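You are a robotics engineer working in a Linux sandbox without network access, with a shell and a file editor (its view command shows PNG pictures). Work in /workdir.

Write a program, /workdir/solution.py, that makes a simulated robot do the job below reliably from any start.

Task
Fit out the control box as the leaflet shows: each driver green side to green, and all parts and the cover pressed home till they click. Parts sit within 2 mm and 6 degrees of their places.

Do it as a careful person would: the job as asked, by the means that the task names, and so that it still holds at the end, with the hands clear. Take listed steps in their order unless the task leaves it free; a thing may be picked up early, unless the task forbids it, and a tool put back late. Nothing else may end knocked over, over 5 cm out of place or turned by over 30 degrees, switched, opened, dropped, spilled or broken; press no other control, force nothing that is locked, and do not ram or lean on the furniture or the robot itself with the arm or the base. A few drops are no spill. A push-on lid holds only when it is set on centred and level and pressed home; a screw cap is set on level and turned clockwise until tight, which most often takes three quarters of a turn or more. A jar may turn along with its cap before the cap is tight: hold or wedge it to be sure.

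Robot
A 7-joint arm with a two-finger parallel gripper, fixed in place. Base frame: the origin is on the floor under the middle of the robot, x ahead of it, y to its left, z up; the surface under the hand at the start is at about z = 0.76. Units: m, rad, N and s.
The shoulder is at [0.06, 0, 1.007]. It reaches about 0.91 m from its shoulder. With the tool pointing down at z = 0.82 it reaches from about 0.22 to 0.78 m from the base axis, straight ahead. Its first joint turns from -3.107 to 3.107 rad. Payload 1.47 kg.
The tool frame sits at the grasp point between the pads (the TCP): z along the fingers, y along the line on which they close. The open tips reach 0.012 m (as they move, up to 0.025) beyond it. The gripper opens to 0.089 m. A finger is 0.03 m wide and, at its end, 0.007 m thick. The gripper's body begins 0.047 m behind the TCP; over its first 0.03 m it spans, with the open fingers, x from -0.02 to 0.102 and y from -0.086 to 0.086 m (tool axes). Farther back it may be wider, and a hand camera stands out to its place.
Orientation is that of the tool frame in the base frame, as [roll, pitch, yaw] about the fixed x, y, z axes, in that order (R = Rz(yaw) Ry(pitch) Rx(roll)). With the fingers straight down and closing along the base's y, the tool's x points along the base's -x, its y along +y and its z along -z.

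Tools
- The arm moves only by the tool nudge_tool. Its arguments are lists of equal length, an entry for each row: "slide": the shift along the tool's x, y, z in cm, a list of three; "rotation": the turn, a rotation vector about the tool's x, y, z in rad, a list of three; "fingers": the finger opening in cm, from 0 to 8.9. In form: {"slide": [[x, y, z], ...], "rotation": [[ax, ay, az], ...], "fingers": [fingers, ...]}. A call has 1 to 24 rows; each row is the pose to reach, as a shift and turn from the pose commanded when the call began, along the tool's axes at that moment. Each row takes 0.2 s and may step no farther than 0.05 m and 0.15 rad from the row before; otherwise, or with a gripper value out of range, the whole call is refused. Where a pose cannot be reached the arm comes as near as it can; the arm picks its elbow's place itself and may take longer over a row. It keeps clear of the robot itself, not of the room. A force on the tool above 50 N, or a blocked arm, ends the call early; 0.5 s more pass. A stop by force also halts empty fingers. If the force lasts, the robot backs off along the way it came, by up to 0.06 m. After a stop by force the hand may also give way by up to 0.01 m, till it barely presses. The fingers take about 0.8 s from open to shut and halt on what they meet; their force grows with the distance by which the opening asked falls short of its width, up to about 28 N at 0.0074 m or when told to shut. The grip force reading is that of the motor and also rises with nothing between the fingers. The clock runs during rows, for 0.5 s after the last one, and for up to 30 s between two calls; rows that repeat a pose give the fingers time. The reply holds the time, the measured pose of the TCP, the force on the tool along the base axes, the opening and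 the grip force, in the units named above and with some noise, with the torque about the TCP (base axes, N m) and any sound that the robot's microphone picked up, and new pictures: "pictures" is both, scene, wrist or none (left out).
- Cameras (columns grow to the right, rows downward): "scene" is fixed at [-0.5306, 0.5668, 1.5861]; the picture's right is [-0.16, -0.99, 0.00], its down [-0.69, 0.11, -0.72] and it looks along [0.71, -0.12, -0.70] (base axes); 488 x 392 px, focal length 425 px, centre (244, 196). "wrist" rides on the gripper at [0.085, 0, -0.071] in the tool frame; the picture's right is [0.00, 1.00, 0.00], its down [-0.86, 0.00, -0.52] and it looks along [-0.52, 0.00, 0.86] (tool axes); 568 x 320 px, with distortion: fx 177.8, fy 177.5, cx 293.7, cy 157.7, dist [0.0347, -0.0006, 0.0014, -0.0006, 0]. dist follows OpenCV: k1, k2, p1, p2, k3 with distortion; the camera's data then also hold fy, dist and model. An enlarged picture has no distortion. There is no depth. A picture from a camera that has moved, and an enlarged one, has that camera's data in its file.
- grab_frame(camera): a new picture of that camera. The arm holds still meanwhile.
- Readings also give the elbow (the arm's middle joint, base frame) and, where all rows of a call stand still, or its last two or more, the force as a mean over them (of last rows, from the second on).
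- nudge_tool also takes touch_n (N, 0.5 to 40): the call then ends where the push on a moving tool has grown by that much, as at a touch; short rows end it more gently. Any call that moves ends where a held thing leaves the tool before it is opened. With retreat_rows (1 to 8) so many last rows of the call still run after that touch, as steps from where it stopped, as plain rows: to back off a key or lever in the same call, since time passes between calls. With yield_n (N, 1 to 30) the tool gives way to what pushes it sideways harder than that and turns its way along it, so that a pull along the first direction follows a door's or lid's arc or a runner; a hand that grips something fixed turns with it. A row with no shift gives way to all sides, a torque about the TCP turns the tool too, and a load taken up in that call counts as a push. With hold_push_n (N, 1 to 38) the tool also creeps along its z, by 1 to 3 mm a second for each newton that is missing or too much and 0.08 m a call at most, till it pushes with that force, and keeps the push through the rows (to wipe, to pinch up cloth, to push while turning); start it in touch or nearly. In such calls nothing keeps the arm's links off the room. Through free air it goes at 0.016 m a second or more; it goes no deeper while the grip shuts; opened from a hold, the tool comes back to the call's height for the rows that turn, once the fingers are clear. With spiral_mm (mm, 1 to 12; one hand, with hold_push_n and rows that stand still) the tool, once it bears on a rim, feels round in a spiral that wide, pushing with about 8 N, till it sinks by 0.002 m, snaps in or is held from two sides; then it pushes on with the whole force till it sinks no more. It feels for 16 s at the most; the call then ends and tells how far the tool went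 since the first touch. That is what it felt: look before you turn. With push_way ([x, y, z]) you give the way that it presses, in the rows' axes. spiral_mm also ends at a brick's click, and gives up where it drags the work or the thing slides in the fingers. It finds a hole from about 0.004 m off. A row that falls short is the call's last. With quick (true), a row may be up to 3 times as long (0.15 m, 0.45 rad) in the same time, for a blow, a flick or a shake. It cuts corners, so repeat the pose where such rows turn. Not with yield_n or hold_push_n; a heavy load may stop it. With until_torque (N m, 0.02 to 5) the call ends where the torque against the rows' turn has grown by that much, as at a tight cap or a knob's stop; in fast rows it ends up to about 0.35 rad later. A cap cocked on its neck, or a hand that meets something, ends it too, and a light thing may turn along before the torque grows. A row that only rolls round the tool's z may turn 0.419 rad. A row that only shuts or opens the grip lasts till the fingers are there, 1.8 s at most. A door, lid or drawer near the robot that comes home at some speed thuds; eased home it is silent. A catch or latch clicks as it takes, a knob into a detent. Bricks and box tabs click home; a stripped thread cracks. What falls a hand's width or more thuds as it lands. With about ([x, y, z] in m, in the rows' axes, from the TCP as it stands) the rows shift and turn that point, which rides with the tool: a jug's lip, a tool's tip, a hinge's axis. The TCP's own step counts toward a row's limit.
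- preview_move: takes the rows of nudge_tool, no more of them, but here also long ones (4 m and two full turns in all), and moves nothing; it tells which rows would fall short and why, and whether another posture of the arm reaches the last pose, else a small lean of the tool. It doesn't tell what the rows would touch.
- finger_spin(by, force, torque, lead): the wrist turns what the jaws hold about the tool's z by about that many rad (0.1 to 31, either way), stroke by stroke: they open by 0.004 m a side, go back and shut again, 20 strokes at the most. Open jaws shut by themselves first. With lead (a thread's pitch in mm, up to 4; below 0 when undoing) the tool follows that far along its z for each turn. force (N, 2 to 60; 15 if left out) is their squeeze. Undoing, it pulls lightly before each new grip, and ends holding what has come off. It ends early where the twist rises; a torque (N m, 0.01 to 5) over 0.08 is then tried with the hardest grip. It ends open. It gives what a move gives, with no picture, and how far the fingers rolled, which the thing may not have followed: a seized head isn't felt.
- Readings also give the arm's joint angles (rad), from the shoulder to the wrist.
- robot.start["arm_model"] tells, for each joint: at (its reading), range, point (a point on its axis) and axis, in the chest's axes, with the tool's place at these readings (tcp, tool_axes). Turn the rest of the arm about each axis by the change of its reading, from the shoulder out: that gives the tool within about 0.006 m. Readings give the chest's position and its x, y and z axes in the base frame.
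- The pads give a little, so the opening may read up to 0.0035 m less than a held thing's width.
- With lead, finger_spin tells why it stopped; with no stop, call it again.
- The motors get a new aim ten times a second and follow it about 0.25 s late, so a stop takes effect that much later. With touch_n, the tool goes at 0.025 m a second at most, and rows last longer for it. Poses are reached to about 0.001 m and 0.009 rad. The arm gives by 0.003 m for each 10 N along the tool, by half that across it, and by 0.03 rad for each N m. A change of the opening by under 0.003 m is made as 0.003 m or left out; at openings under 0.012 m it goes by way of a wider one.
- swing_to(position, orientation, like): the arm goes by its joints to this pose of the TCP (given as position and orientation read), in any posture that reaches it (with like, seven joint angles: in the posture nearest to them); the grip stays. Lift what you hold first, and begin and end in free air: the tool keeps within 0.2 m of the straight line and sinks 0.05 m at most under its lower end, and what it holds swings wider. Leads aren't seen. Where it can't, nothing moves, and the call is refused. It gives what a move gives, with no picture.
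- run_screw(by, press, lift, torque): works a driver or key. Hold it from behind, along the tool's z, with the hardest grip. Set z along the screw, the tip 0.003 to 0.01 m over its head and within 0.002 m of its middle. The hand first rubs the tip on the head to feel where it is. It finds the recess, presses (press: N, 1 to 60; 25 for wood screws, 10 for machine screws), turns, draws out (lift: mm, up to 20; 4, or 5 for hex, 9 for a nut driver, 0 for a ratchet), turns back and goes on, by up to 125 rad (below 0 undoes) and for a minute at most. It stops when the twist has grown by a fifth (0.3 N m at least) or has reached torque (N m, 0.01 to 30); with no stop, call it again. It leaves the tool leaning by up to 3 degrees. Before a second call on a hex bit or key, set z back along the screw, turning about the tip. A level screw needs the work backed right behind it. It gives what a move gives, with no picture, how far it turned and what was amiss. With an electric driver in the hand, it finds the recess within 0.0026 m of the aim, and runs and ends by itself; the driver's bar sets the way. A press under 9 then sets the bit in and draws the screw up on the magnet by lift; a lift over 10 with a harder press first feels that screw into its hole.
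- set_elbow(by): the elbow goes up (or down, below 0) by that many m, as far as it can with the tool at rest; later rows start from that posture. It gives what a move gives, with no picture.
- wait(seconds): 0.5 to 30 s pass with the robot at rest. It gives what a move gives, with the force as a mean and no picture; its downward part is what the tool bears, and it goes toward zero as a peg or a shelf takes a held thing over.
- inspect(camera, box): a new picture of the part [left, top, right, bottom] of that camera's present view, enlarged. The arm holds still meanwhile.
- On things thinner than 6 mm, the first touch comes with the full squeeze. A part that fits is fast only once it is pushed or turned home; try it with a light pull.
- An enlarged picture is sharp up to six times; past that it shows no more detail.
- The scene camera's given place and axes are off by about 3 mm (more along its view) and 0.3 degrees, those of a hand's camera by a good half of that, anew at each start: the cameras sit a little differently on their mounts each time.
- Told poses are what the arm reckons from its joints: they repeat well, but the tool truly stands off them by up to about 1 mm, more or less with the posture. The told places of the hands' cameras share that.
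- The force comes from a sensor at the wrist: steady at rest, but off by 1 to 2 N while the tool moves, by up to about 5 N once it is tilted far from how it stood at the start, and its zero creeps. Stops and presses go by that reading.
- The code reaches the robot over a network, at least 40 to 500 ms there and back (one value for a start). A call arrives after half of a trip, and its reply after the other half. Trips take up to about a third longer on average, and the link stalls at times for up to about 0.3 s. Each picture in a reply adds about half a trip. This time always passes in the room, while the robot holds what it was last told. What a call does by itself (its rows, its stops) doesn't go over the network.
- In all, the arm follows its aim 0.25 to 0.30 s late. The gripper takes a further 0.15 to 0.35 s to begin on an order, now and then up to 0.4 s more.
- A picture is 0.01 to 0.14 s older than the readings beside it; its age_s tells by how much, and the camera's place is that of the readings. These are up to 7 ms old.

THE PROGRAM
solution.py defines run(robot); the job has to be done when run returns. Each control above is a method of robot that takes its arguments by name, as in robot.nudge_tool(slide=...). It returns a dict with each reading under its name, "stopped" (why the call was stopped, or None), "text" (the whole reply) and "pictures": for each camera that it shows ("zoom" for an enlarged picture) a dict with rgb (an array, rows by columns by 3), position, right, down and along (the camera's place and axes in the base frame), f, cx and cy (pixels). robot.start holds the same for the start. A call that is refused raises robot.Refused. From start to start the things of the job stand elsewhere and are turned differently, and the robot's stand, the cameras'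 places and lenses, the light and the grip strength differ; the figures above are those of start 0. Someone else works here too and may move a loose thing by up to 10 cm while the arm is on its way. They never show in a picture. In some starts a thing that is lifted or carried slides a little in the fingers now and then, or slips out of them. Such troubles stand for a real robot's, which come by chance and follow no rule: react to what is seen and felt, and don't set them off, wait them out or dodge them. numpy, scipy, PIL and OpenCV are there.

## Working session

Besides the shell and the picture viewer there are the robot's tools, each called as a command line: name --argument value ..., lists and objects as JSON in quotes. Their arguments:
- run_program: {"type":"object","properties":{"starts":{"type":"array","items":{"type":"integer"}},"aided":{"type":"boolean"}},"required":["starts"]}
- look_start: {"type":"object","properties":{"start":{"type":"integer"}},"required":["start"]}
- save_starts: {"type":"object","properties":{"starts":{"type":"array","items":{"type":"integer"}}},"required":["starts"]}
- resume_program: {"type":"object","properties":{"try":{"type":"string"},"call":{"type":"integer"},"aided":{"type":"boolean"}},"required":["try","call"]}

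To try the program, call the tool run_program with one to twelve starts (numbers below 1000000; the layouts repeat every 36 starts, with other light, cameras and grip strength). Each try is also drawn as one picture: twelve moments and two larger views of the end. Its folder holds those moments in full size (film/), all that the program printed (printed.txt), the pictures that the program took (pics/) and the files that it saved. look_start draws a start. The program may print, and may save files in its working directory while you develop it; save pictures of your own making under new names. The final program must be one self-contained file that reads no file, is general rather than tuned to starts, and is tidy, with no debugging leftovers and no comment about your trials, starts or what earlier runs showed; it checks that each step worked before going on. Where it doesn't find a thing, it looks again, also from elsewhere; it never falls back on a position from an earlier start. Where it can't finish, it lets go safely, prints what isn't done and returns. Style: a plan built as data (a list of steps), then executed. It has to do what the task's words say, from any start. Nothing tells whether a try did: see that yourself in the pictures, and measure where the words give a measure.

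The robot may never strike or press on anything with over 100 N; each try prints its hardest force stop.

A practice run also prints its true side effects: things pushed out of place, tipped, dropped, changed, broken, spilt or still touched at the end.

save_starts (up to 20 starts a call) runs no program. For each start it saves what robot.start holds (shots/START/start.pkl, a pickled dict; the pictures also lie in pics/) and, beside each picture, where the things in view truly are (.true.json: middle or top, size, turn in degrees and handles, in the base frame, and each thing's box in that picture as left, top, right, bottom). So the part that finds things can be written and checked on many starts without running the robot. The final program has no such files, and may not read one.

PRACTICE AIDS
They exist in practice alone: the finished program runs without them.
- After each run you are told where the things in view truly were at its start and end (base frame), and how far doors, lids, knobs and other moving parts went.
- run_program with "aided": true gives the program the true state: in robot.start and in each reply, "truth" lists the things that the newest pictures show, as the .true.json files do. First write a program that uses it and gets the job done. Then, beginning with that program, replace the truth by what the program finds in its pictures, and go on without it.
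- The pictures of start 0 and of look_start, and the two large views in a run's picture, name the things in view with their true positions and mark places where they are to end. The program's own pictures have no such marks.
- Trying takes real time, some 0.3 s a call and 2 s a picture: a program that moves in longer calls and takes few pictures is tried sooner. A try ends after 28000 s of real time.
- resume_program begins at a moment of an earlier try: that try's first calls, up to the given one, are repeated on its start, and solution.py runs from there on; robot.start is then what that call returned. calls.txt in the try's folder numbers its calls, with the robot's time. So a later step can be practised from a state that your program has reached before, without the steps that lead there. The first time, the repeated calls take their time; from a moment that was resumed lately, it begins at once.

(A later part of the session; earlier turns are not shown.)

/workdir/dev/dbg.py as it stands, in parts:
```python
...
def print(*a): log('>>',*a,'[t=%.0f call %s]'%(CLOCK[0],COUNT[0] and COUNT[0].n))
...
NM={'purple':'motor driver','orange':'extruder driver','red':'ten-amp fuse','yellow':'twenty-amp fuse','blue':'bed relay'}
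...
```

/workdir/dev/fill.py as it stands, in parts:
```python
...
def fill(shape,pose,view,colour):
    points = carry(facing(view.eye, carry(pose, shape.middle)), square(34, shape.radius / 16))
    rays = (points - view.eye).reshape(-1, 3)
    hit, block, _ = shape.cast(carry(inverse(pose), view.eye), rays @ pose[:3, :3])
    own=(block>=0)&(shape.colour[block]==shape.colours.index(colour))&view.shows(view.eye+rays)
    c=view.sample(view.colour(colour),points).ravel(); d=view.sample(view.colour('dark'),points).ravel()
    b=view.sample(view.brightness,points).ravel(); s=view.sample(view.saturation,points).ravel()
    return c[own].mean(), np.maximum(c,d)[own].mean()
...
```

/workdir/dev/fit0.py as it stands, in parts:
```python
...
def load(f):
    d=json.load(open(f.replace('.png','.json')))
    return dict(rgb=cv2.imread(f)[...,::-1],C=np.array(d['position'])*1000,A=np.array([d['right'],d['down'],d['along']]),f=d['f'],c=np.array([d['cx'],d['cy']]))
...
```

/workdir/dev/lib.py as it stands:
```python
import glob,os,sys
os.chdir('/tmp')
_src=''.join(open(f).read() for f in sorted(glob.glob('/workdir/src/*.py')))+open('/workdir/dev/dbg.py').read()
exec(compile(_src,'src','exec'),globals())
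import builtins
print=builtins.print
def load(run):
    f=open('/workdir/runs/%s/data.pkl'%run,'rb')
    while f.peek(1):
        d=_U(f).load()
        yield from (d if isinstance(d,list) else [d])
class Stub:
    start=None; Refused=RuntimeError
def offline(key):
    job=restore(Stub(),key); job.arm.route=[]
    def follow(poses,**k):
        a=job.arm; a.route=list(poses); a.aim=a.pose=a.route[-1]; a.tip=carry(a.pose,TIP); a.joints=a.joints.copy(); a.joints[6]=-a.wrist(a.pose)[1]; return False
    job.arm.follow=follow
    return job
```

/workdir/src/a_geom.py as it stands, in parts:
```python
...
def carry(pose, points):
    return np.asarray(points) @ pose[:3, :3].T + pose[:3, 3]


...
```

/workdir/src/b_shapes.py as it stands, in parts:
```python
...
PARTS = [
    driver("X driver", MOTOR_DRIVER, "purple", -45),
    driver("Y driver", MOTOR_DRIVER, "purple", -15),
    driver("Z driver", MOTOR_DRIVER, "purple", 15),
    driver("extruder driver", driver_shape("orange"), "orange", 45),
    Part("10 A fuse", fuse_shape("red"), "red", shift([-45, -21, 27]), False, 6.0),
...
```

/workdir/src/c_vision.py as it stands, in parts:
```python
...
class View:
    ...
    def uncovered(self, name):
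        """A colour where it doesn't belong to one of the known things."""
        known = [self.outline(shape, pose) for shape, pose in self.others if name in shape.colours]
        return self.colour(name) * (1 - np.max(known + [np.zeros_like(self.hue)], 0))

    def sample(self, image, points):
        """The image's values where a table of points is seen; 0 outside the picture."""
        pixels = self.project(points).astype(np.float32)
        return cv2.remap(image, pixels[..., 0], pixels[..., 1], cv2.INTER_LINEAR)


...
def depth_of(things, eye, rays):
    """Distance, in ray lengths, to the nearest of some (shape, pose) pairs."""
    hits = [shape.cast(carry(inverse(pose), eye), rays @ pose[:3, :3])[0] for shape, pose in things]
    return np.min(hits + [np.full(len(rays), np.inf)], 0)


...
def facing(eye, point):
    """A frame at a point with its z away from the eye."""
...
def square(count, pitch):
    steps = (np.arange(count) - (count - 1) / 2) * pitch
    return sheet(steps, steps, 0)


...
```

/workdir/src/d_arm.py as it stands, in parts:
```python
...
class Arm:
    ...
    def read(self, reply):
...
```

run_program --starts '[40,42,43,45,47,48,49,52,53,55]' --aided true

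```text
start 40: the program ran to its end; ended at 218 s after 115 calls; force stops 0; side effects: none; picture: runs/038_start40/film.png
truly, at the start (base frame, m): control box middle [0.708, -0.085, 0.774], turned 0.0 degrees; motor driver middle [0.683, 0.192, 0.772], turned 137.0 degrees; motor driver middle [0.647, 0.087, 0.771], turned -61.0 degrees; motor driver middle [0.781, 0.151, 0.767], turned -114.0 degrees; extruder driver middle [0.63, -0.005, 0.767], turned -100.0 degrees; ten-amp fuse middle [0.588, -0.15, 0.762], turned -169.0 degrees; twenty-amp fuse middle [0.587, 0.177, 0.762], turned 51.0 degrees; bed relay middle [0.715, 0.011, 0.768], turned 13.0 degrees; fan cover middle [0.713, -0.294, 0.789], turned 99.0 degrees
truly, at the end (base frame, m): control box middle [0.708, -0.085, 0.774], turned 0.0 degrees; motor driver middle [0.683, 0.192, 0.772], turned 137.0 degrees; motor driver middle [0.647, 0.087, 0.771], turned -61.0 degrees; motor driver middle [0.781, 0.151, 0.767], turned -114.0 degrees; extruder driver middle [0.63, -0.005, 0.767], turned -100.0 degrees; ten-amp fuse middle [0.588, -0.15, 0.762], turned -169.0 degrees; twenty-amp fuse middle [0.587, 0.177, 0.762], turned 51.0 degrees; bed relay middle [0.715, 0.011, 0.768], turned 13.0 degrees; fan cover middle [0.713, -0.294, 0.789], turned 99.0 degrees; sensor board middle [0.835, -0.26, 0.764], turned -85.0 degrees; test cradle middle [0.905, -0.11, 0.776], turned -90.0 degrees; blinker board middle [0.9, -0.28, 0.764], turned -102.0 degrees; red banana plug middle [0.943, -0.13, 0.793], turned -90.0 degrees; flux brush middle [0.815, -0.01, 0.769], turned -90.0 degrees; test cradle clamp middle [0.9, -0.043, 0.847], turned to 105.0 degrees (shut 0.0, open 105.0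); red test lead middle [0.961, -0.171, 0.775]
truly, parts that move: test cradle clamp turns from 0 (shut) to 105 (open) degrees: 105 at the start, 105 to 105 on the way, 105 at the end; soldering station power switch turns from -12 (shut) to 12 (open) degrees: -12 at the start, -12 to -12 on the way, -12 at the end; soldering station heat dial turns from 0 (shut) to 180 (open) degrees: 0 at the start, 0 to 0 on the way, 0 at the end; reflow hot plate power switch turns from -12 (shut) to 12 (open) degrees: -12 at the start, -12 to -12 on the way, -12 at the end

start 42: the program ran to its end; ended at 180 s after 118 calls; force stops 0; side effects: none; picture: runs/038_start42/film.png
truly, at the start (base frame, m): control box middle [0.512, 0.115, 0.774], turned -16.0 degrees; motor driver middle [0.528, 0.36, 0.772], turned 165.0 degrees; motor driver middle [0.456, 0.243, 0.767], turned -71.0 degrees; motor driver middle [0.643, 0.179, 0.767], turned -8.0 degrees; extruder driver middle [0.431, 0.319, 0.767], turned 112.0 degrees; ten-amp fuse middle [0.599, 0.029, 0.762], turned 56.0 degrees; twenty-amp fuse middle [0.514, 0.01, 0.762], turned -169.0 degrees; bed relay middle [0.638, 0.275, 0.768], turned -115.0 degrees; fan cover middle [0.492, -0.154, 0.789], turned 80.0 degrees; test cradle clamp middle [0.75, 0.057, 0.847], turned to 105.0 degrees (shut 0.0, open 105.0); flux brush middle [0.665, 0.09, 0.769], turned -90.0 degrees
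truly, at the end (base frame, m): control box middle [0.512, 0.115, 0.774], turned -16.0 degrees; motor driver middle [0.643, 0.179, 0.767], turned -8.0 degrees; extruder driver middle [0.431, 0.319, 0.767], turned 112.0 degrees; ten-amp fuse middle [0.599, 0.029, 0.762], turned 56.0 degrees; twenty-amp fuse middle [0.514, 0.01, 0.762], turned -169.0 degrees; bed relay middle [0.638, 0.275, 0.768], turned -115.0 degrees; control box leaflet middle [0.53, 0.62, 0.893], turned -83.0 degrees; antistatic holder middle [0.542, 0.29, 0.766], turned -90.0 degrees; driver board middle [0.705, 0.29, 0.764], turned -82.0 degrees; soldering station middle [0.824, 0.49, 0.805], turned -90.0 degrees; lithium cell middle [0.698, 0.169, 0.769], turned -85.0 degrees; iron cord middle [0.754, 0.727, 0.795]; plywood tag middle [0.795, 0.28, 0.762], turned -96.0 degrees
truly, parts that move: test cradle clamp turns from 0 (shut) to 105 (open) degrees: 105 at the start, 105 to 105 on the way, 105 at the end; soldering station power switch turns from -12 (shut) to 12 (open) degrees: -12 at the start, -12 to -12 on the way, -12 at the end; soldering station heat dial turns from 0 (shut) to 180 (open) degrees: 0 at the start, 0 to 0 on the way, 0 at the end; reflow hot plate power switch turns from -12 (shut) to 12 (open) degrees: -12 at the start, -12 to -12 on the way, -12 at the end

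start 43: the program ran to its end; ended at 187 s after 119 calls; force stops 0; side effects: none; picture: runs/038_start43/film.png
truly, at the start (base frame, m): control box middle [0.539, -0.037, 0.774], turned 168.0 degrees; motor driver middle [0.652, 0.064, 0.767], turned -112.0 degrees; motor driver middle [0.501, 0.312, 0.767], turned -156.0 degrees; motor driver middle [0.672, 0.287, 0.767], turned 127.0 degrees; extruder driver middle [0.476, 0.245, 0.767], turned -149.0 degrees; ten-amp fuse middle [0.642, -0.063, 0.762], turned 119.0 degrees; twenty-amp fuse middle [0.482, 0.146, 0.762], turned 121.0 degrees; bed relay middle [0.588, 0.064, 0.768], turned 60.0 degrees; fan cover middle [0.535, -0.276, 0.789], turned 84.0 degrees; antistatic holder middle [0.592, 0.24, 0.766], turned -90.0 degrees
truly, at the end (base frame, m): control box middle [0.539, -0.037, 0.774], turned 168.0 degrees; motor driver middle [0.652, 0.064, 0.767], turned -112.0 degrees; ten-amp fuse middle [0.642, -0.063, 0.762], turned 119.0 degrees; twenty-amp fuse middle [0.482, 0.146, 0.762], turned 121.0 degrees; bed relay middle [0.588, 0.064, 0.768], turned 60.0 degrees; fan cover middle [0.535, -0.276, 0.789], turned 84.0 degrees; test cradle middle [0.805, -0.06, 0.776], turned -90.0 degrees; sensor board middle [0.735, -0.21, 0.764], turned -85.0 degrees; test cradle clamp middle [0.8, 0.007, 0.847], turned to 105.0 degrees (shut 0.0, open 105.0); flux brush middle [0.715, 0.04, 0.769], turned -90.0 degrees; red banana plug middle [0.843, -0.08, 0.793], turned -90.0 degrees; black banana plug middle [0.843, -0.04, 0.793], turned -90.0 degrees; red test lead middle [0.861, -0.121, 0.775]; blinker board middle [0.8, -0.23, 0.764], turned -102.0 degrees; bench power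 supply power switch middle [0.898, -0.1, 0.824], turned to -12.0 degrees (shut -12.0, open 12.0); black test lead middle [0.862, 0.001, 0.775]
truly, parts that move: test cradle clamp turns from 0 (shut) to 105 (open) degrees: 105 at the start, 105 to 105 on the way, 105 at the end; soldering station power switch turns from -12 (shut) to 12 (open) degrees: -12 at the start, -12 to -12 on the way, -12 at the end; reflow hot plate power switch turns from -12 (shut) to 12 (open) degrees: -12 at the start, -12 to -12 on the way, -12 at the end; bench power supply power switch turns from -12 (shut) to 12 (open) degrees: -12 at the start, -12 to -12 on the way, -12 at the end

start 45: the program ran to its end; ended at 182 s after 123 calls; force stops 0; side effects: none; picture: runs/038_start45/film.png
truly, at the start (base frame, m): control box middle [0.658, -0.097, 0.774], turned -107.0 degrees; motor driver middle [0.536, 0.031, 0.767], turned -19.0 degrees; motor driver middle [0.743, 0.212, 0.767], turned -27.0 degrees; motor driver middle [0.592, 0.027, 0.767], turned -63.0 degrees; extruder driver middle [0.552, -0.092, 0.767], turned 64.0 degrees; ten-amp fuse middle [0.571, 0.089, 0.762], turned -6.0 degrees; twenty-amp fuse middle [0.753, 0.111, 0.762], turned 26.0 degrees; bed relay middle [0.714, 0.02, 0.768], turned 27.0 degrees; fan cover middle [0.658, -0.339, 0.789], turned 163.0 degrees
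truly, at the end (base frame, m): control box middle [0.658, -0.097, 0.774], turned -107.0 degrees; motor driver middle [0.536, 0.031, 0.767], turned -19.0 degrees; motor driver middle [0.743, 0.212, 0.767], turned -27.0 degrees; motor driver middle [0.592, 0.027, 0.767], turned -63.0 degrees; extruder driver middle [0.552, -0.092, 0.767], turned 64.0 degrees; ten-amp fuse middle [0.571, 0.089, 0.762], turned -6.0 degrees; bed relay middle [0.714, 0.02, 0.768], turned 27.0 degrees; fan cover middle [0.658, -0.339, 0.789], turned 163.0 degrees; sensor board middle [0.785, -0.31, 0.764], turned -85.0 degrees; test cradle middle [0.855, -0.16, 0.776], turned -90.0 degrees; blinker board middle [0.85, -0.33, 0.764], turned -102.0 degrees; test cradle clamp middle [0.85, -0.093, 0.847], turned to 105.0 degrees (shut 0.0, open 105.0); flux brush middle [0.765, -0.06, 0.769], turned -90.0 degrees; black banana plug middle [0.893, -0.14, 0.793], turned -90.0 degrees; red test lead middle [0.911, -0.221, 0.775]; tweezers middle [0.77, -0.435, 0.763], turned -2.0 degrees
truly, parts that move: test cradle clamp turns from 0 (shut) to 105 (open) degrees: 105 at the start, 105 to 105 on the way, 105 at the end; soldering station power switch turns from -12 (shut) to 12 (open) degrees: -12 at the start, -12 to -12 on the way, -12 at the end; soldering station heat dial turns from 0 (shut) to 180 (open) degrees: 0 at the start, 0 to 0 on the way, 0 at the end

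start 47: the program ran to its end; ended at 184 s after 118 calls; force stops 0; side effects: none; picture: runs/038_start47/film.png
truly, at the start (base frame, m): control box middle [0.586, 0.058, 0.774], turned -3.0 degrees; motor driver middle [0.683, 0.345, 0.767], turned 77.0 degrees; motor driver middle [0.475, 0.361, 0.767], turned -108.0 degrees; motor driver middle [0.712, -0.065, 0.767], turned 89.0 degrees; extruder driver middle [0.488, 0.058, 0.767], turned -16.0 degrees; ten-amp fuse middle [0.697, 0.216, 0.762], turned -74.0 degrees; twenty-amp fuse middle [0.534, 0.265, 0.767], turned 27.0 degrees; bed relay middle [0.544, 0.377, 0.768], turned 121.0 degrees; fan cover middle [0.58, -0.103, 0.789], turned -76.0 degrees; antistatic holder middle [0.555, 0.234, 0.766], turned -83.0 degrees
truly, at the end (base frame, m): control box middle [0.586, 0.058, 0.774], turned -3.0 degrees; motor driver middle [0.475, 0.361, 0.767], turned -108.0 degrees; motor driver middle [0.712, -0.065, 0.767], turned 89.0 degrees; extruder driver middle [0.488, 0.058, 0.767], turned -16.0 degrees; twenty-amp fuse middle [0.534, 0.265, 0.767], turned 27.0 degrees; bed relay middle [0.544, 0.377, 0.768], turned 121.0 degrees; fan cover middle [0.58, -0.103, 0.789], turned -76.0 degrees; tweezers middle [0.72, -0.285, 0.763], turned -2.0 degrees; sensor board middle [0.735, -0.16, 0.764], turned -85.0 degrees; spliced lead middle [0.76, -0.35, 0.764], turned -80.0 degrees; blinker board middle [0.8, -0.18, 0.764], turned -102.0 degrees; wire reel middle [0.87, -0.28, 0.774], turned -90.0 degrees; wire reel middle [0.865, -0.35, 0.774], turned -50.0 degrees; test cradle middle [0.805, -0.01, 0.776], turned -90.0 degrees; heat gun middle [0.825, -0.485, 0.857], turned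 -90.0 degrees; test cradle clamp middle [0.8, 0.057, 0.847], turned to 105.0 degrees (shut 0.0, open 105.0)
truly, parts that move: test cradle clamp turns from 0 (shut) to 105 (open) degrees: 105 at the start, 105 to 105 on the way, 105 at the end; soldering station power switch turns from -12 (shut) to 12 (open) degrees: -12 at the start, -12 to -12 on the way, -12 at the end; soldering station heat dial turns from 0 (shut) to 180 (open) degrees: 0 at the start, 0 to 0 on the way, 0 at the end; heat gun trigger slides from 0 (shut) to 8 (open) mm: -0 at the start, -0 to -0 on the way, -0 at the end

start 48: the program ran to its end; ended at 176 s after 108 calls; force stops 0; side effects: none; picture: runs/038_start48/film.png
truly, at the start (base frame, m): control box middle [0.608, -0.053, 0.774], turned 90.0 degrees; motor driver middle [0.693, 0.135, 0.767], turned -170.0 degrees; motor driver middle [0.506, 0.132, 0.767], turned -3.0 degrees; motor driver middle [0.583, 0.111, 0.772], turned -32.0 degrees; extruder driver middle [0.642, 0.048, 0.77], turned -98.0 degrees; twenty-amp fuse middle [0.486, 0.033, 0.762], turned 99.0 degrees; bed relay middle [0.52, -0.113, 0.768], turned -67.0 degrees; fan cover middle [0.586, -0.29, 0.789], turned -41.0 degrees; sensor board middle [0.735, -0.31, 0.764], turned -85.0 degrees; flux brush middle [0.715, -0.06, 0.769], turned -90.0 degrees
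truly, at the end (base frame, m): control box middle [0.608, -0.053, 0.774], turned 90.0 degrees; motor driver middle [0.693, 0.135, 0.767], turned -170.0 degrees; motor driver middle [0.506, 0.132, 0.767], turned -3.0 degrees; motor driver middle [0.583, 0.111, 0.772], turned -32.0 degrees; extruder driver middle [0.642, 0.048, 0.77], turned -98.0 degrees; ten-amp fuse middle [0.7, -0.009, 0.762], turned -8.0 degrees; twenty-amp fuse middle [0.486, 0.033, 0.762], turned 99.0 degrees; bed relay middle [0.52, -0.113, 0.768], turned -67.0 degrees; fan cover middle [0.586, -0.29, 0.789], turned -41.0 degrees; sensor board middle [0.735, -0.31, 0.764], turned -85.0 degrees; tweezers middle [0.72, -0.435, 0.763], turned -2.0 degrees; blinker board middle [0.8, -0.33, 0.764], turned -102.0 degrees; test cradle middle [0.805, -0.16, 0.776], turned -90.0 degrees; red banana plug middle [0.843, -0.18, 0.793], turned -90.0 degrees; red test lead middle [0.861, -0.221, 0.775]; wire reel middle [0.87, -0.43, 0.774], turned -90.0 degrees
truly, parts that move: test cradle clamp turns from 0 (shut) to 105 (open) degrees: 105 at the start, 105 to 105 on the way, 105 at the end; soldering station power switch turns from -12 (shut) to 12 (open) degrees: -12 at the start, -12 to -12 on the way, -12 at the end; soldering station heat dial turns from 0 (shut) to 180 (open) degrees: 0 at the start, 0 to 0 on the way, 0 at the end

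start 49: the program ran to its end; ended at 180 s after 121 calls; force stops 0; side effects: none; picture: runs/038_start49/film.png
truly, at the start (base frame, m): control box middle [0.607, -0.06, 0.774], turned -90.0 degrees; motor driver middle [0.767, -0.045, 0.767], turned 63.0 degrees; motor driver middle [0.52, 0.033, 0.767], turned 40.0 degrees; motor driver middle [0.519, 0.112, 0.767], turned 17.0 degrees; extruder driver middle [0.493, 0.218, 0.767], turned 78.0 degrees; ten-amp fuse middle [0.703, 0.144, 0.762], turned 38.0 degrees; twenty-amp fuse middle [0.586, -0.194, 0.762], turned 175.0 degrees; bed relay middle [0.494, -0.04, 0.768], turned 123.0 degrees; fan cover middle [0.558, -0.325, 0.789], turned -21.0 degrees; control box leaflet middle [0.583, 0.492, 0.893], turned -84.0 degrees; antistatic holder middle [0.592, 0.14, 0.766], turned -90.0 degrees; solder reel middle [0.762, 0.24, 0.796], turned -90.0 degrees; driver board middle [0.755, 0.14, 0.764], turned -82.0 degrees
truly, at the end (base frame, m): control box middle [0.607, -0.06, 0.774], turned -90.0 degrees; motor driver middle [0.767, -0.045, 0.767], turned 63.0 degrees; motor driver middle [0.52, 0.033, 0.767], turned 40.0 degrees; motor driver middle [0.519, 0.112, 0.767], turned 17.0 degrees; extruder driver middle [0.493, 0.218, 0.767], turned 78.0 degrees; ten-amp fuse middle [0.703, 0.144, 0.762], turned 38.0 degrees; bed relay middle [0.494, -0.04, 0.768], turned 123.0 degrees; fan cover middle [0.558, -0.325, 0.789], turned -21.0 degrees; sensor board middle [0.735, -0.31, 0.764], turned -85.0 degrees; tweezers middle [0.72, -0.435, 0.763], turned -2.0 degrees; blinker board middle [0.8, -0.33, 0.764], turned -102.0 degrees; spliced lead middle [0.76, -0.5, 0.764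], turned -80.0 degrees; test cradle middle [0.805, -0.16, 0.776], turned -90.0 degrees; red banana plug middle [0.843, -0.18, 0.793], turned -90.0 degrees; red test lead middle [0.861, -0.221, 0.775]; wire reel middle [0.87, -0.43, 0.774], turned -90.0 degrees
truly, parts that move: test cradle clamp turns from 0 (shut) to 105 (open) degrees: 105 at the start, 105 to 105 on the way, 105 at the end

start 52: the program ran to its end; ended at 207 s after 118 calls; force stops 0; side effects: none; picture: runs/038_start52/film.png
truly, at the start (base frame, m): control box middle [0.556, 0.08, 0.774], turned -76.0 degrees; motor driver middle [0.587, 0.199, 0.771], turned -43.0 degrees; motor driver middle [0.44, -0.026, 0.767], turned -105.0 degrees; motor driver middle [0.638, 0.304, 0.767], turned 15.0 degrees; extruder driver middle [0.53, 0.369, 0.772], turned 115.0 degrees; ten-amp fuse middle [0.593, 0.235, 0.767], turned 0.0 degrees; twenty-amp fuse middle [0.46, 0.171, 0.762], turned -83.0 degrees; bed relay middle [0.447, 0.244, 0.768], turned -153.0 degrees; fan cover middle [0.557, -0.215, 0.789], turned 96.0 degrees; flux brush middle [0.665, 0.09, 0.769], turned -90.0 degrees; antistatic holder middle [0.542, 0.29, 0.766], turned -90.0 degrees
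truly, at the end (base frame, m): control box middle [0.556, 0.08, 0.774], turned -76.0 degrees; motor driver middle [0.587, 0.199, 0.771], turned -43.0 degrees; motor driver middle [0.44, -0.026, 0.767], turned -105.0 degrees; motor driver middle [0.638, 0.304, 0.767], turned 15.0 degrees; extruder driver middle [0.53, 0.369, 0.772], turned 115.0 degrees; twenty-amp fuse middle [0.46, 0.171, 0.762], turned -83.0 degrees; bed relay middle [0.447, 0.244, 0.768], turned -153.0 degrees; fan cover middle [0.557, -0.215, 0.789], turned 96.0 degrees; tweezers middle [0.67, -0.285, 0.763], turned -2.0 degrees; sensor board middle [0.685, -0.16, 0.764], turned -85.0 degrees; blinker board middle [0.75, -0.18, 0.764], turned -102.0 degrees; spliced lead middle [0.71, -0.35, 0.764], turned -80.0 degrees; wire reel middle [0.82, -0.28, 0.774], turned -90.0 degrees; wire reel middle [0.815, -0.35, 0.774], turned -50.0 degrees; red test lead middle [0.811, -0.071, 0.775]; test cradle middle [0.755, -0.01, 0.776], turned -90.0 degrees
truly, parts that move: test cradle clamp turns from 0 (shut) to 105 (open) degrees: 105 at the start, 105 to 105 on the way, 105 at the end; soldering station power switch turns from -12 (shut) to 12 (open) degrees: -12 at the start, -12 to -12 on the way, -12 at the end; soldering station heat dial turns from 0 (shut) to 180 (open) degrees: 0 at the start, 0 to 0 on the way, 0 at the end; reflow hot plate start button slides from 0 (shut) to 3 (open) mm: -0 at the start, -0 to -0 on the way, -0 at the end

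start 53: the program ran to its end; ended at 166 s after 114 calls; force stops 0; side effects: none; picture: runs/038_start53/film.png
truly, at the start (base frame, m): control box middle [0.581, -0.133, 0.774], turned -95.0 degrees; motor driver middle [0.542, 0.028, 0.767], turned 158.0 degrees; motor driver middle [0.673, -0.008, 0.767], turned -37.0 degrees; motor driver middle [0.695, -0.063, 0.767], turned -68.0 degrees; extruder driver middle [0.609, 0.003, 0.767], turned 163.0 degrees; ten-amp fuse middle [0.536, 0.086, 0.762], turned 79.0 degrees; twenty-amp fuse middle [0.726, 0.14, 0.762], turned 151.0 degrees; bed relay middle [0.727, -0.001, 0.768], turned -177.0 degrees; fan cover middle [0.622, -0.373, 0.789], turned 27.0 degrees; antistatic holder middle [0.642, 0.14, 0.766], turned -90.0 degrees
truly, at the end (base frame, m): control box middle [0.581, -0.133, 0.774], turned -95.0 degrees; motor driver middle [0.542, 0.028, 0.767], turned 158.0 degrees; motor driver middle [0.673, -0.008, 0.767], turned -37.0 degrees; motor driver middle [0.695, -0.063, 0.767], turned -68.0 degrees; extruder driver middle [0.609, 0.003, 0.767], turned 163.0 degrees; ten-amp fuse middle [0.536, 0.086, 0.762], turned 79.0 degrees; twenty-amp fuse middle [0.726, 0.14, 0.762], turned 151.0 degrees; bed relay middle [0.727, -0.001, 0.768], turned -177.0 degrees; fan cover middle [0.622, -0.373, 0.789], turned 27.0 degrees; sensor board middle [0.785, -0.31, 0.764], turned -85.0 degrees; tweezers middle [0.77, -0.435, 0.763], turned -2.0 degrees; blinker board middle [0.85, -0.33, 0.764], turned -102.0 degrees; spliced lead middle [0.81, -0.5, 0.764], turned -80.0 degrees; wire reel middle [0.92, -0.43, 0.774], turned -90.0 degrees; test cradle middle [0.855, -0.16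, 0.776], turned -90.0 degrees; red test lead middle [0.911, -0.221, 0.775]
truly, parts that move: test cradle clamp turns from 0 (shut) to 105 (open) degrees: 105 at the start, 105 to 105 on the way, 105 at the end; soldering station power switch turns from -12 (shut) to 12 (open) degrees: -12 at the start, -12 to -12 on the way, -12 at the end; soldering station heat dial turns from 0 (shut) to 180 (open) degrees: 0 at the start, 0 to 0 on the way, 0 at the end

start 55: the program ran to its end; ended at 189 s after 108 calls; force stops 0; side effects: none; picture: runs/038_start55/film.png
truly, at the start (base frame, m): control box middle [0.723, -0.121, 0.774], turned -91.0 degrees; motor driver middle [0.778, -0.014, 0.767], turned -97.0 degrees; motor driver middle [0.589, -0.029, 0.767], turned -77.0 degrees; motor driver middle [0.795, 0.163, 0.767], turned 71.0 degrees; extruder driver middle [0.648, 0.001, 0.772], turned 135.0 degrees; ten-amp fuse middle [0.6, -0.069, 0.762], turned -9.0 degrees; twenty-amp fuse middle [0.775, 0.048, 0.762], turned -64.0 degrees; bed relay middle [0.601, 0.184, 0.768], turned 91.0 degrees; fan cover middle [0.705, -0.293, 0.789], turned -105.0 degrees
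truly, at the end (base frame, m): control box middle [0.723, -0.121, 0.774], turned -91.0 degrees; motor driver middle [0.778, -0.014, 0.767], turned -97.0 degrees; motor driver middle [0.589, -0.029, 0.767], turned -77.0 degrees; motor driver middle [0.795, 0.163, 0.767], turned 71.0 degrees; extruder driver middle [0.648, 0.001, 0.772], turned 135.0 degrees; ten-amp fuse middle [0.6, -0.069, 0.762], turned -9.0 degrees; twenty-amp fuse middle [0.775, 0.048, 0.762], turned -64.0 degrees; bed relay middle [0.601, 0.184, 0.768], turned 91.0 degrees; fan cover middle [0.705, -0.293, 0.789], turned -105.0 degrees; test cradle middle [0.905, -0.21, 0.776], turned -90.0 degrees; test cradle clamp middle [0.9, -0.143, 0.847], turned to 105.0 degrees (shut 0.0, open 105.0); flux brush middle [0.815, -0.11, 0.769], turned -90.0 degrees; sensor board middle [0.835, -0.36, 0.764], turned -85.0 degrees; red banana plug middle [0.943, -0.23, 0.793], turned -90.0 degrees; black banana plug middle [0.943, -0.19, 0.793], turned -90.0 degrees; red test lead middle [0.961, -0.271, 0.775]
truly, parts that move: test cradle clamp turns from 0 (shut) to 105 (open) degrees: 105 at the start, 105 to 105 on the way, 105 at the end; soldering station heat dial turns from 0 (shut) to 180 (open) degrees: 0 at the start, 0 to 0 on the way, 0 at the end
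```

```bash
cd /workdir && python3 dev/fill.py && cat > /tmp/an.py <<'E'
import pickle,numpy as np
O=pickle.load(open('/tmp/fill.pkl','rb'))
for col in ('purple','orange','red','yellow','blue'):
    T=[o for o in O if o[2]==col and o[7] and o[5]<5]; F=[o for o in O if o[2]==col and o[7] and o[5]>12]
    print(col,len(T),len(F))
    def row(o): return '%s/%d sup %.2f sh %.2f tot %.2f fill %s'%(o[0],o[1],o[3],o[4],o[3]*(.4+.6*o[4]),' '.join('%.2f'%x for x in np.ravel(o[6])))
    for o in sorted(T,key=lambda o:max(f[0] for f in o[6]))[:2]: print('   T',row(o))
    for o in sorted(T,key=lambda o:o[3]*(.4+.6*o[4]))[:4]: print('   t',row(o))
    for o in sorted(F,key=lambda o:-o[3]*(.4+.6*o[4]))[:5]: print('   F',row(o),'%.0f'%o[5])
    for o in O:
        if o[2]==col and o[7] and 5<=o[5]<=12: print('   M',row(o),'%.0f'%o[5])
E
python3 /tmp/an.py; for d in runs/038*; do echo $d $(grep -v "^stage\|survey\|look the\|END" $d/log.txt | sed 's/ *examine \[[^]]*\] \([-0-9.]*\).*err \([0-9]*\).*/\1(\2)/; s/ *examine \[[^]]*\] \([-0-9.]*\).*/\1/; s/>> //; s/ driver//; s/ A fuse//' | tr '\n' ' '); done
```

```text
542
purple 218 21
   T 027_start8/4 sup 0.56 sh 0.88 tot 0.52 fill 0.43 0.78 0.40 0.71
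   T 027_start8/3 sup 0.42 sh 0.89 tot 0.40 fill 0.46 0.81 0.40 0.77
   t 037_start54/8 sup 0.32 sh 0.95 tot 0.31 fill 0.88 0.92 0.67 0.91
   t 037_start54/0 sup 0.32 sh 0.93 tot 0.31 fill 0.84 0.91 0.65 0.76
   t 037_start41/4 sup 0.33 sh 0.92 tot 0.31 fill 0.53 0.70 0.56 0.65
   t 037_start39/6 sup 0.33 sh 0.94 tot 0.32 fill 0.67 0.85 0.60 0.73
   F 038_start47/4 sup 0.20 sh 0.76 tot 0.17 fill 0.03 0.04 0.37 0.39 76
   F 027_start4/7 sup 0.18 sh 0.46 tot 0.12 fill 0.74 0.78 0.71 0.82 280
   F 027_start7/7 sup 0.20 sh 0.29 tot 0.12 fill 0.91 0.91 0.82 0.82 285
   F 038_start40/3 sup 0.17 sh 0.29 tot 0.10 fill 0.71 0.73 0.65 0.75 453
   F 038_start53/4 sup 0.14 sh 0.43 tot 0.09 fill 0.00 0.00 0.07 0.20 51
orange 67 17
   T 028_start8/10 sup 0.60 sh 0.89 tot 0.56 fill 0.50 0.52 0.51 0.53
   T 028_start8/11 sup 0.35 sh 0.90 tot 0.33 fill 0.54 0.57 0.31 0.39
   t 037_start41/11 sup 0.39 sh 0.51 tot 0.27 fill 0.96 0.96 0.36 0.36
   t 038_start42/4 sup 0.33 sh 0.75 tot 0.28 fill 0.83 0.83 0.16 0.16
   t 037_start54/13 sup 0.37 sh 0.65 tot 0.29 fill 0.89 0.89 0.22 0.22
   t 028_start8/11 sup 0.35 sh 0.90 tot 0.33 fill 0.54 0.57 0.31 0.39
   F 038_start43/5 sup 0.13 sh 0.74 tot 0.11 fill 0.02 0.02 0.16 0.16 110
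   F 038_start42/5 sup 0.19 sh 0.27 tot 0.11 fill 0.12 0.13 0.04 0.08 274
   F 038_start52/6 sup 0.19 sh 0.00 tot 0.08 fill 0.00 0.89 0.00 0.99 172
   F 038_start55/5 sup 0.16 sh 0.00 tot 0.06 fill 0.00 1.00 0.00 1.00 264
   F 038_start48/6 sup 0.11 sh 0.12 tot 0.05 fill 0.00 0.01 0.00 0.13 93
red 53 18
   T 024_start3/1 sup 0.40 sh 0.76 tot 0.34 fill 0.91 0.91 0.44 0.44
   T 025_start3/1 sup 0.56 sh 0.95 tot 0.54 fill 0.92 0.92 0.91 0.91
   t 024_start3/1 sup 0.40 sh 0.76 tot 0.34 fill 0.91 0.91 0.44 0.44
   t 024_start3/0 sup 0.47 sh 0.80 tot 0.41 fill 0.98 0.98 0.88 0.90
   t 038_start52/7 sup 0.48 sh 0.86 tot 0.44 fill 0.97 0.97 0.96 0.96
   t 025_start3/0 sup 0.51 sh 0.82 tot 0.46 fill 0.96 0.97 0.90 0.90
   F 038_start55/8 sup 0.28 sh 0.42 tot 0.18 fill 0.82 0.82 0.65 0.65 274
   F 038_start53/9 sup 0.21 sh 0.51 tot 0.15 fill nan nan 0.04 0.10 190
   F 038_start43/9 sup 0.25 sh 0.27 tot 0.14 fill 0.86 0.86 0.83 0.83 333
   F 038_start45/9 sup 0.22 sh 0.32 tot 0.13 fill 0.89 0.89 0.80 0.80 234
   F 038_start48/8 sup 0.21 sh 0.35 tot 0.13 fill 0.86 0.86 0.91 0.91 999
yellow 64 5
   T 029_start13/20 sup 0.51 sh 0.96 tot 0.50 fill 0.90 0.90 0.90 0.90
   T 037_start46/21 sup 0.63 sh 0.97 tot 0.61 fill 0.92 0.92 0.84 0.84
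   t 029_start13/20 sup 0.51 sh 0.96 tot 0.50 fill 0.90 0.90 0.90 0.90
   t 037_start0/25 sup 0.51 sh 0.97 tot 0.50 fill 0.94 0.94 0.85 0.85
   t 027_start7/22 sup 0.52 sh 0.96 tot 0.50 fill 0.97 0.97 0.82 0.82
   t 038_start42/9 sup 0.52 sh 0.96 tot 0.51 fill 0.92 0.92 0.95 0.95
   F 038_start49/13 sup 0.22 sh 0.81 tot 0.20 fill 0.28 0.28 0.34 0.36 365
   F 038_start49/12 sup 0.17 sh 0.29 tot 0.10 fill 0.00 0.21 0.02 0.22 234
   F 038_start43/11 sup 0.16 sh 0.35 tot 0.10 fill 0.09 0.14 0.03 0.16 430
   F 038_start42/10 sup 0.15 sh 0.16 tot 0.08 fill 0.01 0.18 0.00 0.36 205
   F 038_start52/11 sup 0.10 sh 0.25 tot 0.05 fill 0.00 0.00 0.00 0.00 147
blue 51 26
   T 038_start55/10 sup 0.39 sh 0.97 tot 0.38 fill 0.71 0.71 0.58 0.71
   T 037_start41/21 sup 0.50 sh 0.97 tot 0.49 fill 0.74 0.74 0.53 0.74
   t 038_start42/11 sup 0.36 sh 0.97 tot 0.35 fill 0.76 0.76 0.61 0.61
   t 029_start13/22 sup 0.36 sh 0.97 tot 0.35 fill 0.81 0.81 0.56 0.63
   t 037_start39/25 sup 0.39 sh 0.95 tot 0.38 fill 0.84 0.84 0.46 0.47
   t 025_start3/4 sup 0.39 sh 0.97 tot 0.38 fill 0.74 0.74 0.58 0.58
   F 038_start43/14 sup 0.38 sh 0.59 tot 0.29 fill 0.47 0.53 0.39 0.46 308
   F 037_start0/29 sup 0.33 sh 0.72 tot 0.27 fill 0.38 0.50 0.42 0.51 271
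   F 038_start45/13 sup 0.34 sh 0.60 tot 0.25 fill 0.47 0.54 0.30 0.40 330
   F 037_start0/36 sup 0.28 sh 0.63 tot 0.22 fill 0.35 0.46 0.20 0.31 282
   F 038_start47/12 sup 0.30 sh 0.52 tot 0.22 fill 0.28 0.36 0.30 0.43 566
runs/038_start40 X 0.40(1) 0.40(0) 0.44(1) 0.10(452) 0.00 extruder 0.51(1) 0.03(347) 0.00 10 0.62(0) 0.08(413) 0.09(395) 20 0.77(0) bed relay 0.52(1) 0.17(297) 0.18(286)
runs/038_start42 X UNTANGLE [-1.4 -0.42 1.63 2.21 0.52 0.97 0.6 ] -> [0.28 0.1 0.03 1.39 0. 1.65 0. ] 0.34(1) 0.48(0) 0.33(0) 0.04(90) extruder 0.28(0) 0.11(274) 0.00 10 0.50(0) 0.11(293) 0.09(266) 20 0.51(1) 0.08(204) 0.00 bed relay 0.35(0) 0.13(434) 0.00
runs/038_start43 X 0.51(0) 0.59(0) 0.55(0) 0.05(59) 0.07(288) extruder 0.11(109) 0.51(0) 0.04(352) 10 0.58(1) 0.00 0.14(333) 20 0.67(0) 0.10(430) bed relay 0.48(0) 0.18(308) 0.29(307)
runs/038_start45 X 0.54(0) 0.44(0) 0.47(0) 0.00 0.06(390) extruder 0.39(0) 0.04(340) 0.03(260) 10 0.66(0) 0.12(230) 0.13(233) 20 0.61(0) 0.63(0) 0.00 bed relay 0.50(0) 0.25(329) 0.16(346)
runs/038_start47 X 0.48(0) 0.52(1) 0.51(1) 0.09(146) 0.17(75) extruder 0.51(0) 0.03(399) 0.00 10 0.54(1) 0.10(111) 0.10(112) 20 0.71(0) 0.00 bed relay 0.50(1) 0.22(566) 0.19(569)
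runs/038_start48 X 0.44(1) 0.50(1) 0.58(1) 0.05(235) extruder 0.34(2) 0.05(155) 0.05(93) 10 0.61(1) 0.13 0.11 20 0.77(1) 0.00 0.00 bed relay 0.45(1) 0.19(288)
runs/038_start49 X 0.52(0) 0.55(0) 0.51(0) 0.07(75) 0.09(74) extruder 0.46(1) 0.04(338) 0.03(263) 10 0.66(1) 0.10(89) 0.63(0) 20 0.66(0) 0.10(234) 0.20(364) bed relay 0.50(1) 0.21(356)
runs/038_start52 X 0.39(1) 0.49(0) 0.38(0) 0.05(151) 0.07(278) extruder 0.38(0) 0.08(172) 0.00 10 0.44(1) 0.12(123) 0.11(118) 20 0.60(1) 0.05(147) 0.00 bed relay 0.46(0) 0.15(465)
runs/038_start53 X 0.46(0) 0.50(0) 0.52(0) 0.09(320) 0.09(51) extruder 0.03(288) 0.49(0) 0.00 10 0.62(0) 0.08(186) 0.15(189) 20 0.58(0) bed relay 0.58(0) 0.16(315) 0.17(323)
runs/038_start55 X 0.43(1) 0.43(1) 0.00 0.06(347) 0.46(0) extruder 0.41(0) 0.00 0.06(263) 10 0.60(0) 0.12(299) 0.18(274) 20 0.67(0) bed relay 0.38(0) 0.16(582)/workdir/dev/fill.py:10: RuntimeWarning: Mean of empty slice.
  return c[own].mean(), np.maximum(c,d)[own].mean()
numpy/_core/_methods.py:144: RuntimeWarning: invalid value encountered in divide
  ret = ret.dtype.type(ret / rcount)
```

```bash
cd /workdir && cp -r src old/src_ctx7 && cat dev/ed.py && cat > dev/fill2.py <<'E'
exec(open('/workdir/dev/lib.py').read())
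import glob,pickle
def both(shape, pose, view, colour):
    points = carry(facing(view.eye, carry(pose, shape.middle)), square(50, shape.radius / 16))
    rays = (points - view.eye).reshape(-1, 3)
    seen = view.sample(view.uncovered(colour), points).ravel()
    inside=seen[np.isfinite(depth_of([(shape, pose)], view.eye, rays))]
    return inside.sum() / (seen.sum() + 10), inside.mean()
out=[]
for r in sorted(glob.glob('/workdir/runs/*/data.pkl')):
    run=r.split('/')[-2]
    if run<'024': continue
    for i,d in enumerate(load(run)):
        if not isinstance(d,dict) or d.get('kind')!='pose': continue
        part=next(p for p in PARTS if p.shape is d['shape']); sc,pose=d['result']; views=d['views']
        for v in views: v.others=v.others if v.others is not None else ()
        mid=carry(pose,part.shape.middle); T=[np.linalg.norm(np.array(t['centre'])*1000-mid) for t in d['truth'] if t['name']==NM[part.colour]]
        f=[both(part.shape,pose,v,part.colour) for v in views]
        if d['truth']: out.append((run,i,part.colour,sc,np.max(f,0),min(T+[999]),f))
for col in ('purple','orange','red','yellow','blue'):
    T=[o for o in out if o[2]==col and o[5]<5]; F=[o for o in out if o[2]==col and o[5]>12]
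    row=lambda o:'%s/%d sup %.2f sh/fill %s'%(o[0],o[1],o[3],o[4])
    print(col)
    for o in sorted(T,key=lambda o:o[4][1])[:3]: print('   T',row(o))
    for o in sorted(F,key=lambda o:-o[3]*(.4+.6*o[4][0]))[:4]: print('   F',row(o))
E
python3 dev/fill2.py
```

```text
def sub(f,a,b,n=1):
    f='/workdir/src/'+f if '/' not in f else f
    s=open(f).read(); assert s.count(a)==n,(f,a,s.count(a))
    open(f,'w').write(s.replace(a,b))
def between(f,a,b,new):
    f='/workdir/src/'+f if '/' not in f else f
    s=open(f).read(); i=s.index(a); j=s.index(b,i+1) if b else len(s)
    open(f,'w').write(s[:i]+new+s[j:])
purple
   T 027_start8/4 sup 0.56 sh/fill [0.88 0.22]
   T 027_start8/3 sup 0.42 sh/fill [0.89 0.23]
   T 037_start41/9 sup 0.42 sh/fill [0.88 0.26]
   F 038_start47/4 sup 0.20 sh/fill [0.76 0.31]
   F 027_start4/7 sup 0.18 sh/fill [0.46 0.7 ]
   F 027_start7/7 sup 0.20 sh/fill [0.29 0.77]
   F 038_start40/3 sup 0.17 sh/fill [0.29 0.61]
orange
   T 028_start8/10 sup 0.60 sh/fill [0.89 0.26]
   T 038_start53/6 sup 0.55 sh/fill [0.81 0.3 ]
   T 037_start46/13 sup 0.42 sh/fill [0.9 0.3]
   F 038_start43/5 sup 0.13 sh/fill [0.74 0.12]
   F 038_start42/5 sup 0.19 sh/fill [0.27 0.09]
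   F 038_start52/6 sup 0.19 sh/fill [0. 0.]
   F 038_start55/5 sup 0.16 sh/fill [0. 0.]
red
   T 037_start39/16 sup 0.72 sh/fill [0.97 0.75]
   T 037_start46/17 sup 0.63 sh/fill [0.97 0.75]
   T 038_start42/6 sup 0.52 sh/fill [0.96 0.75]
   F 038_start55/8 sup 0.28 sh/fill [0.42 0.82]
   F 038_start53/9 sup 0.21 sh/fill [0.51 0.03]
   F 038_start43/9 sup 0.25 sh/fill [0.27 0.79]
   F 038_start45/9 sup 0.22 sh/fill [0.32 0.89]
yellow
   T 037_start46/21 sup 0.63 sh/fill [0.97 0.76]
   T 037_start46/22 sup 0.79 sh/fill [0.96 0.77]
   T 029_start13/20 sup 0.51 sh/fill [0.96 0.77]
   F 038_start49/13 sup 0.22 sh/fill [0.81 0.33]
   F 038_start49/12 sup 0.17 sh/fill [0.29 0.04]
   F 038_start43/11 sup 0.16 sh/fill [0.35 0.09]
   F 038_start42/10 sup 0.15 sh/fill [0.16 0.01]
blue
   T 038_start55/10 sup 0.39 sh/fill [0.97 0.65]
   T 037_start41/21 sup 0.50 sh/fill [0.97 0.66]
   T 025_start3/4 sup 0.39 sh/fill [0.97 0.67]
   F 038_start43/14 sup 0.38 sh/fill [0.59 0.47]
   F 037_start0/29 sup 0.33 sh/fill [0.72 0.42]
   F 038_start45/13 sup 0.34 sh/fill [0.6  0.46]
   F 037_start0/36 sup 0.28 sh/fill [0.63 0.35]
```

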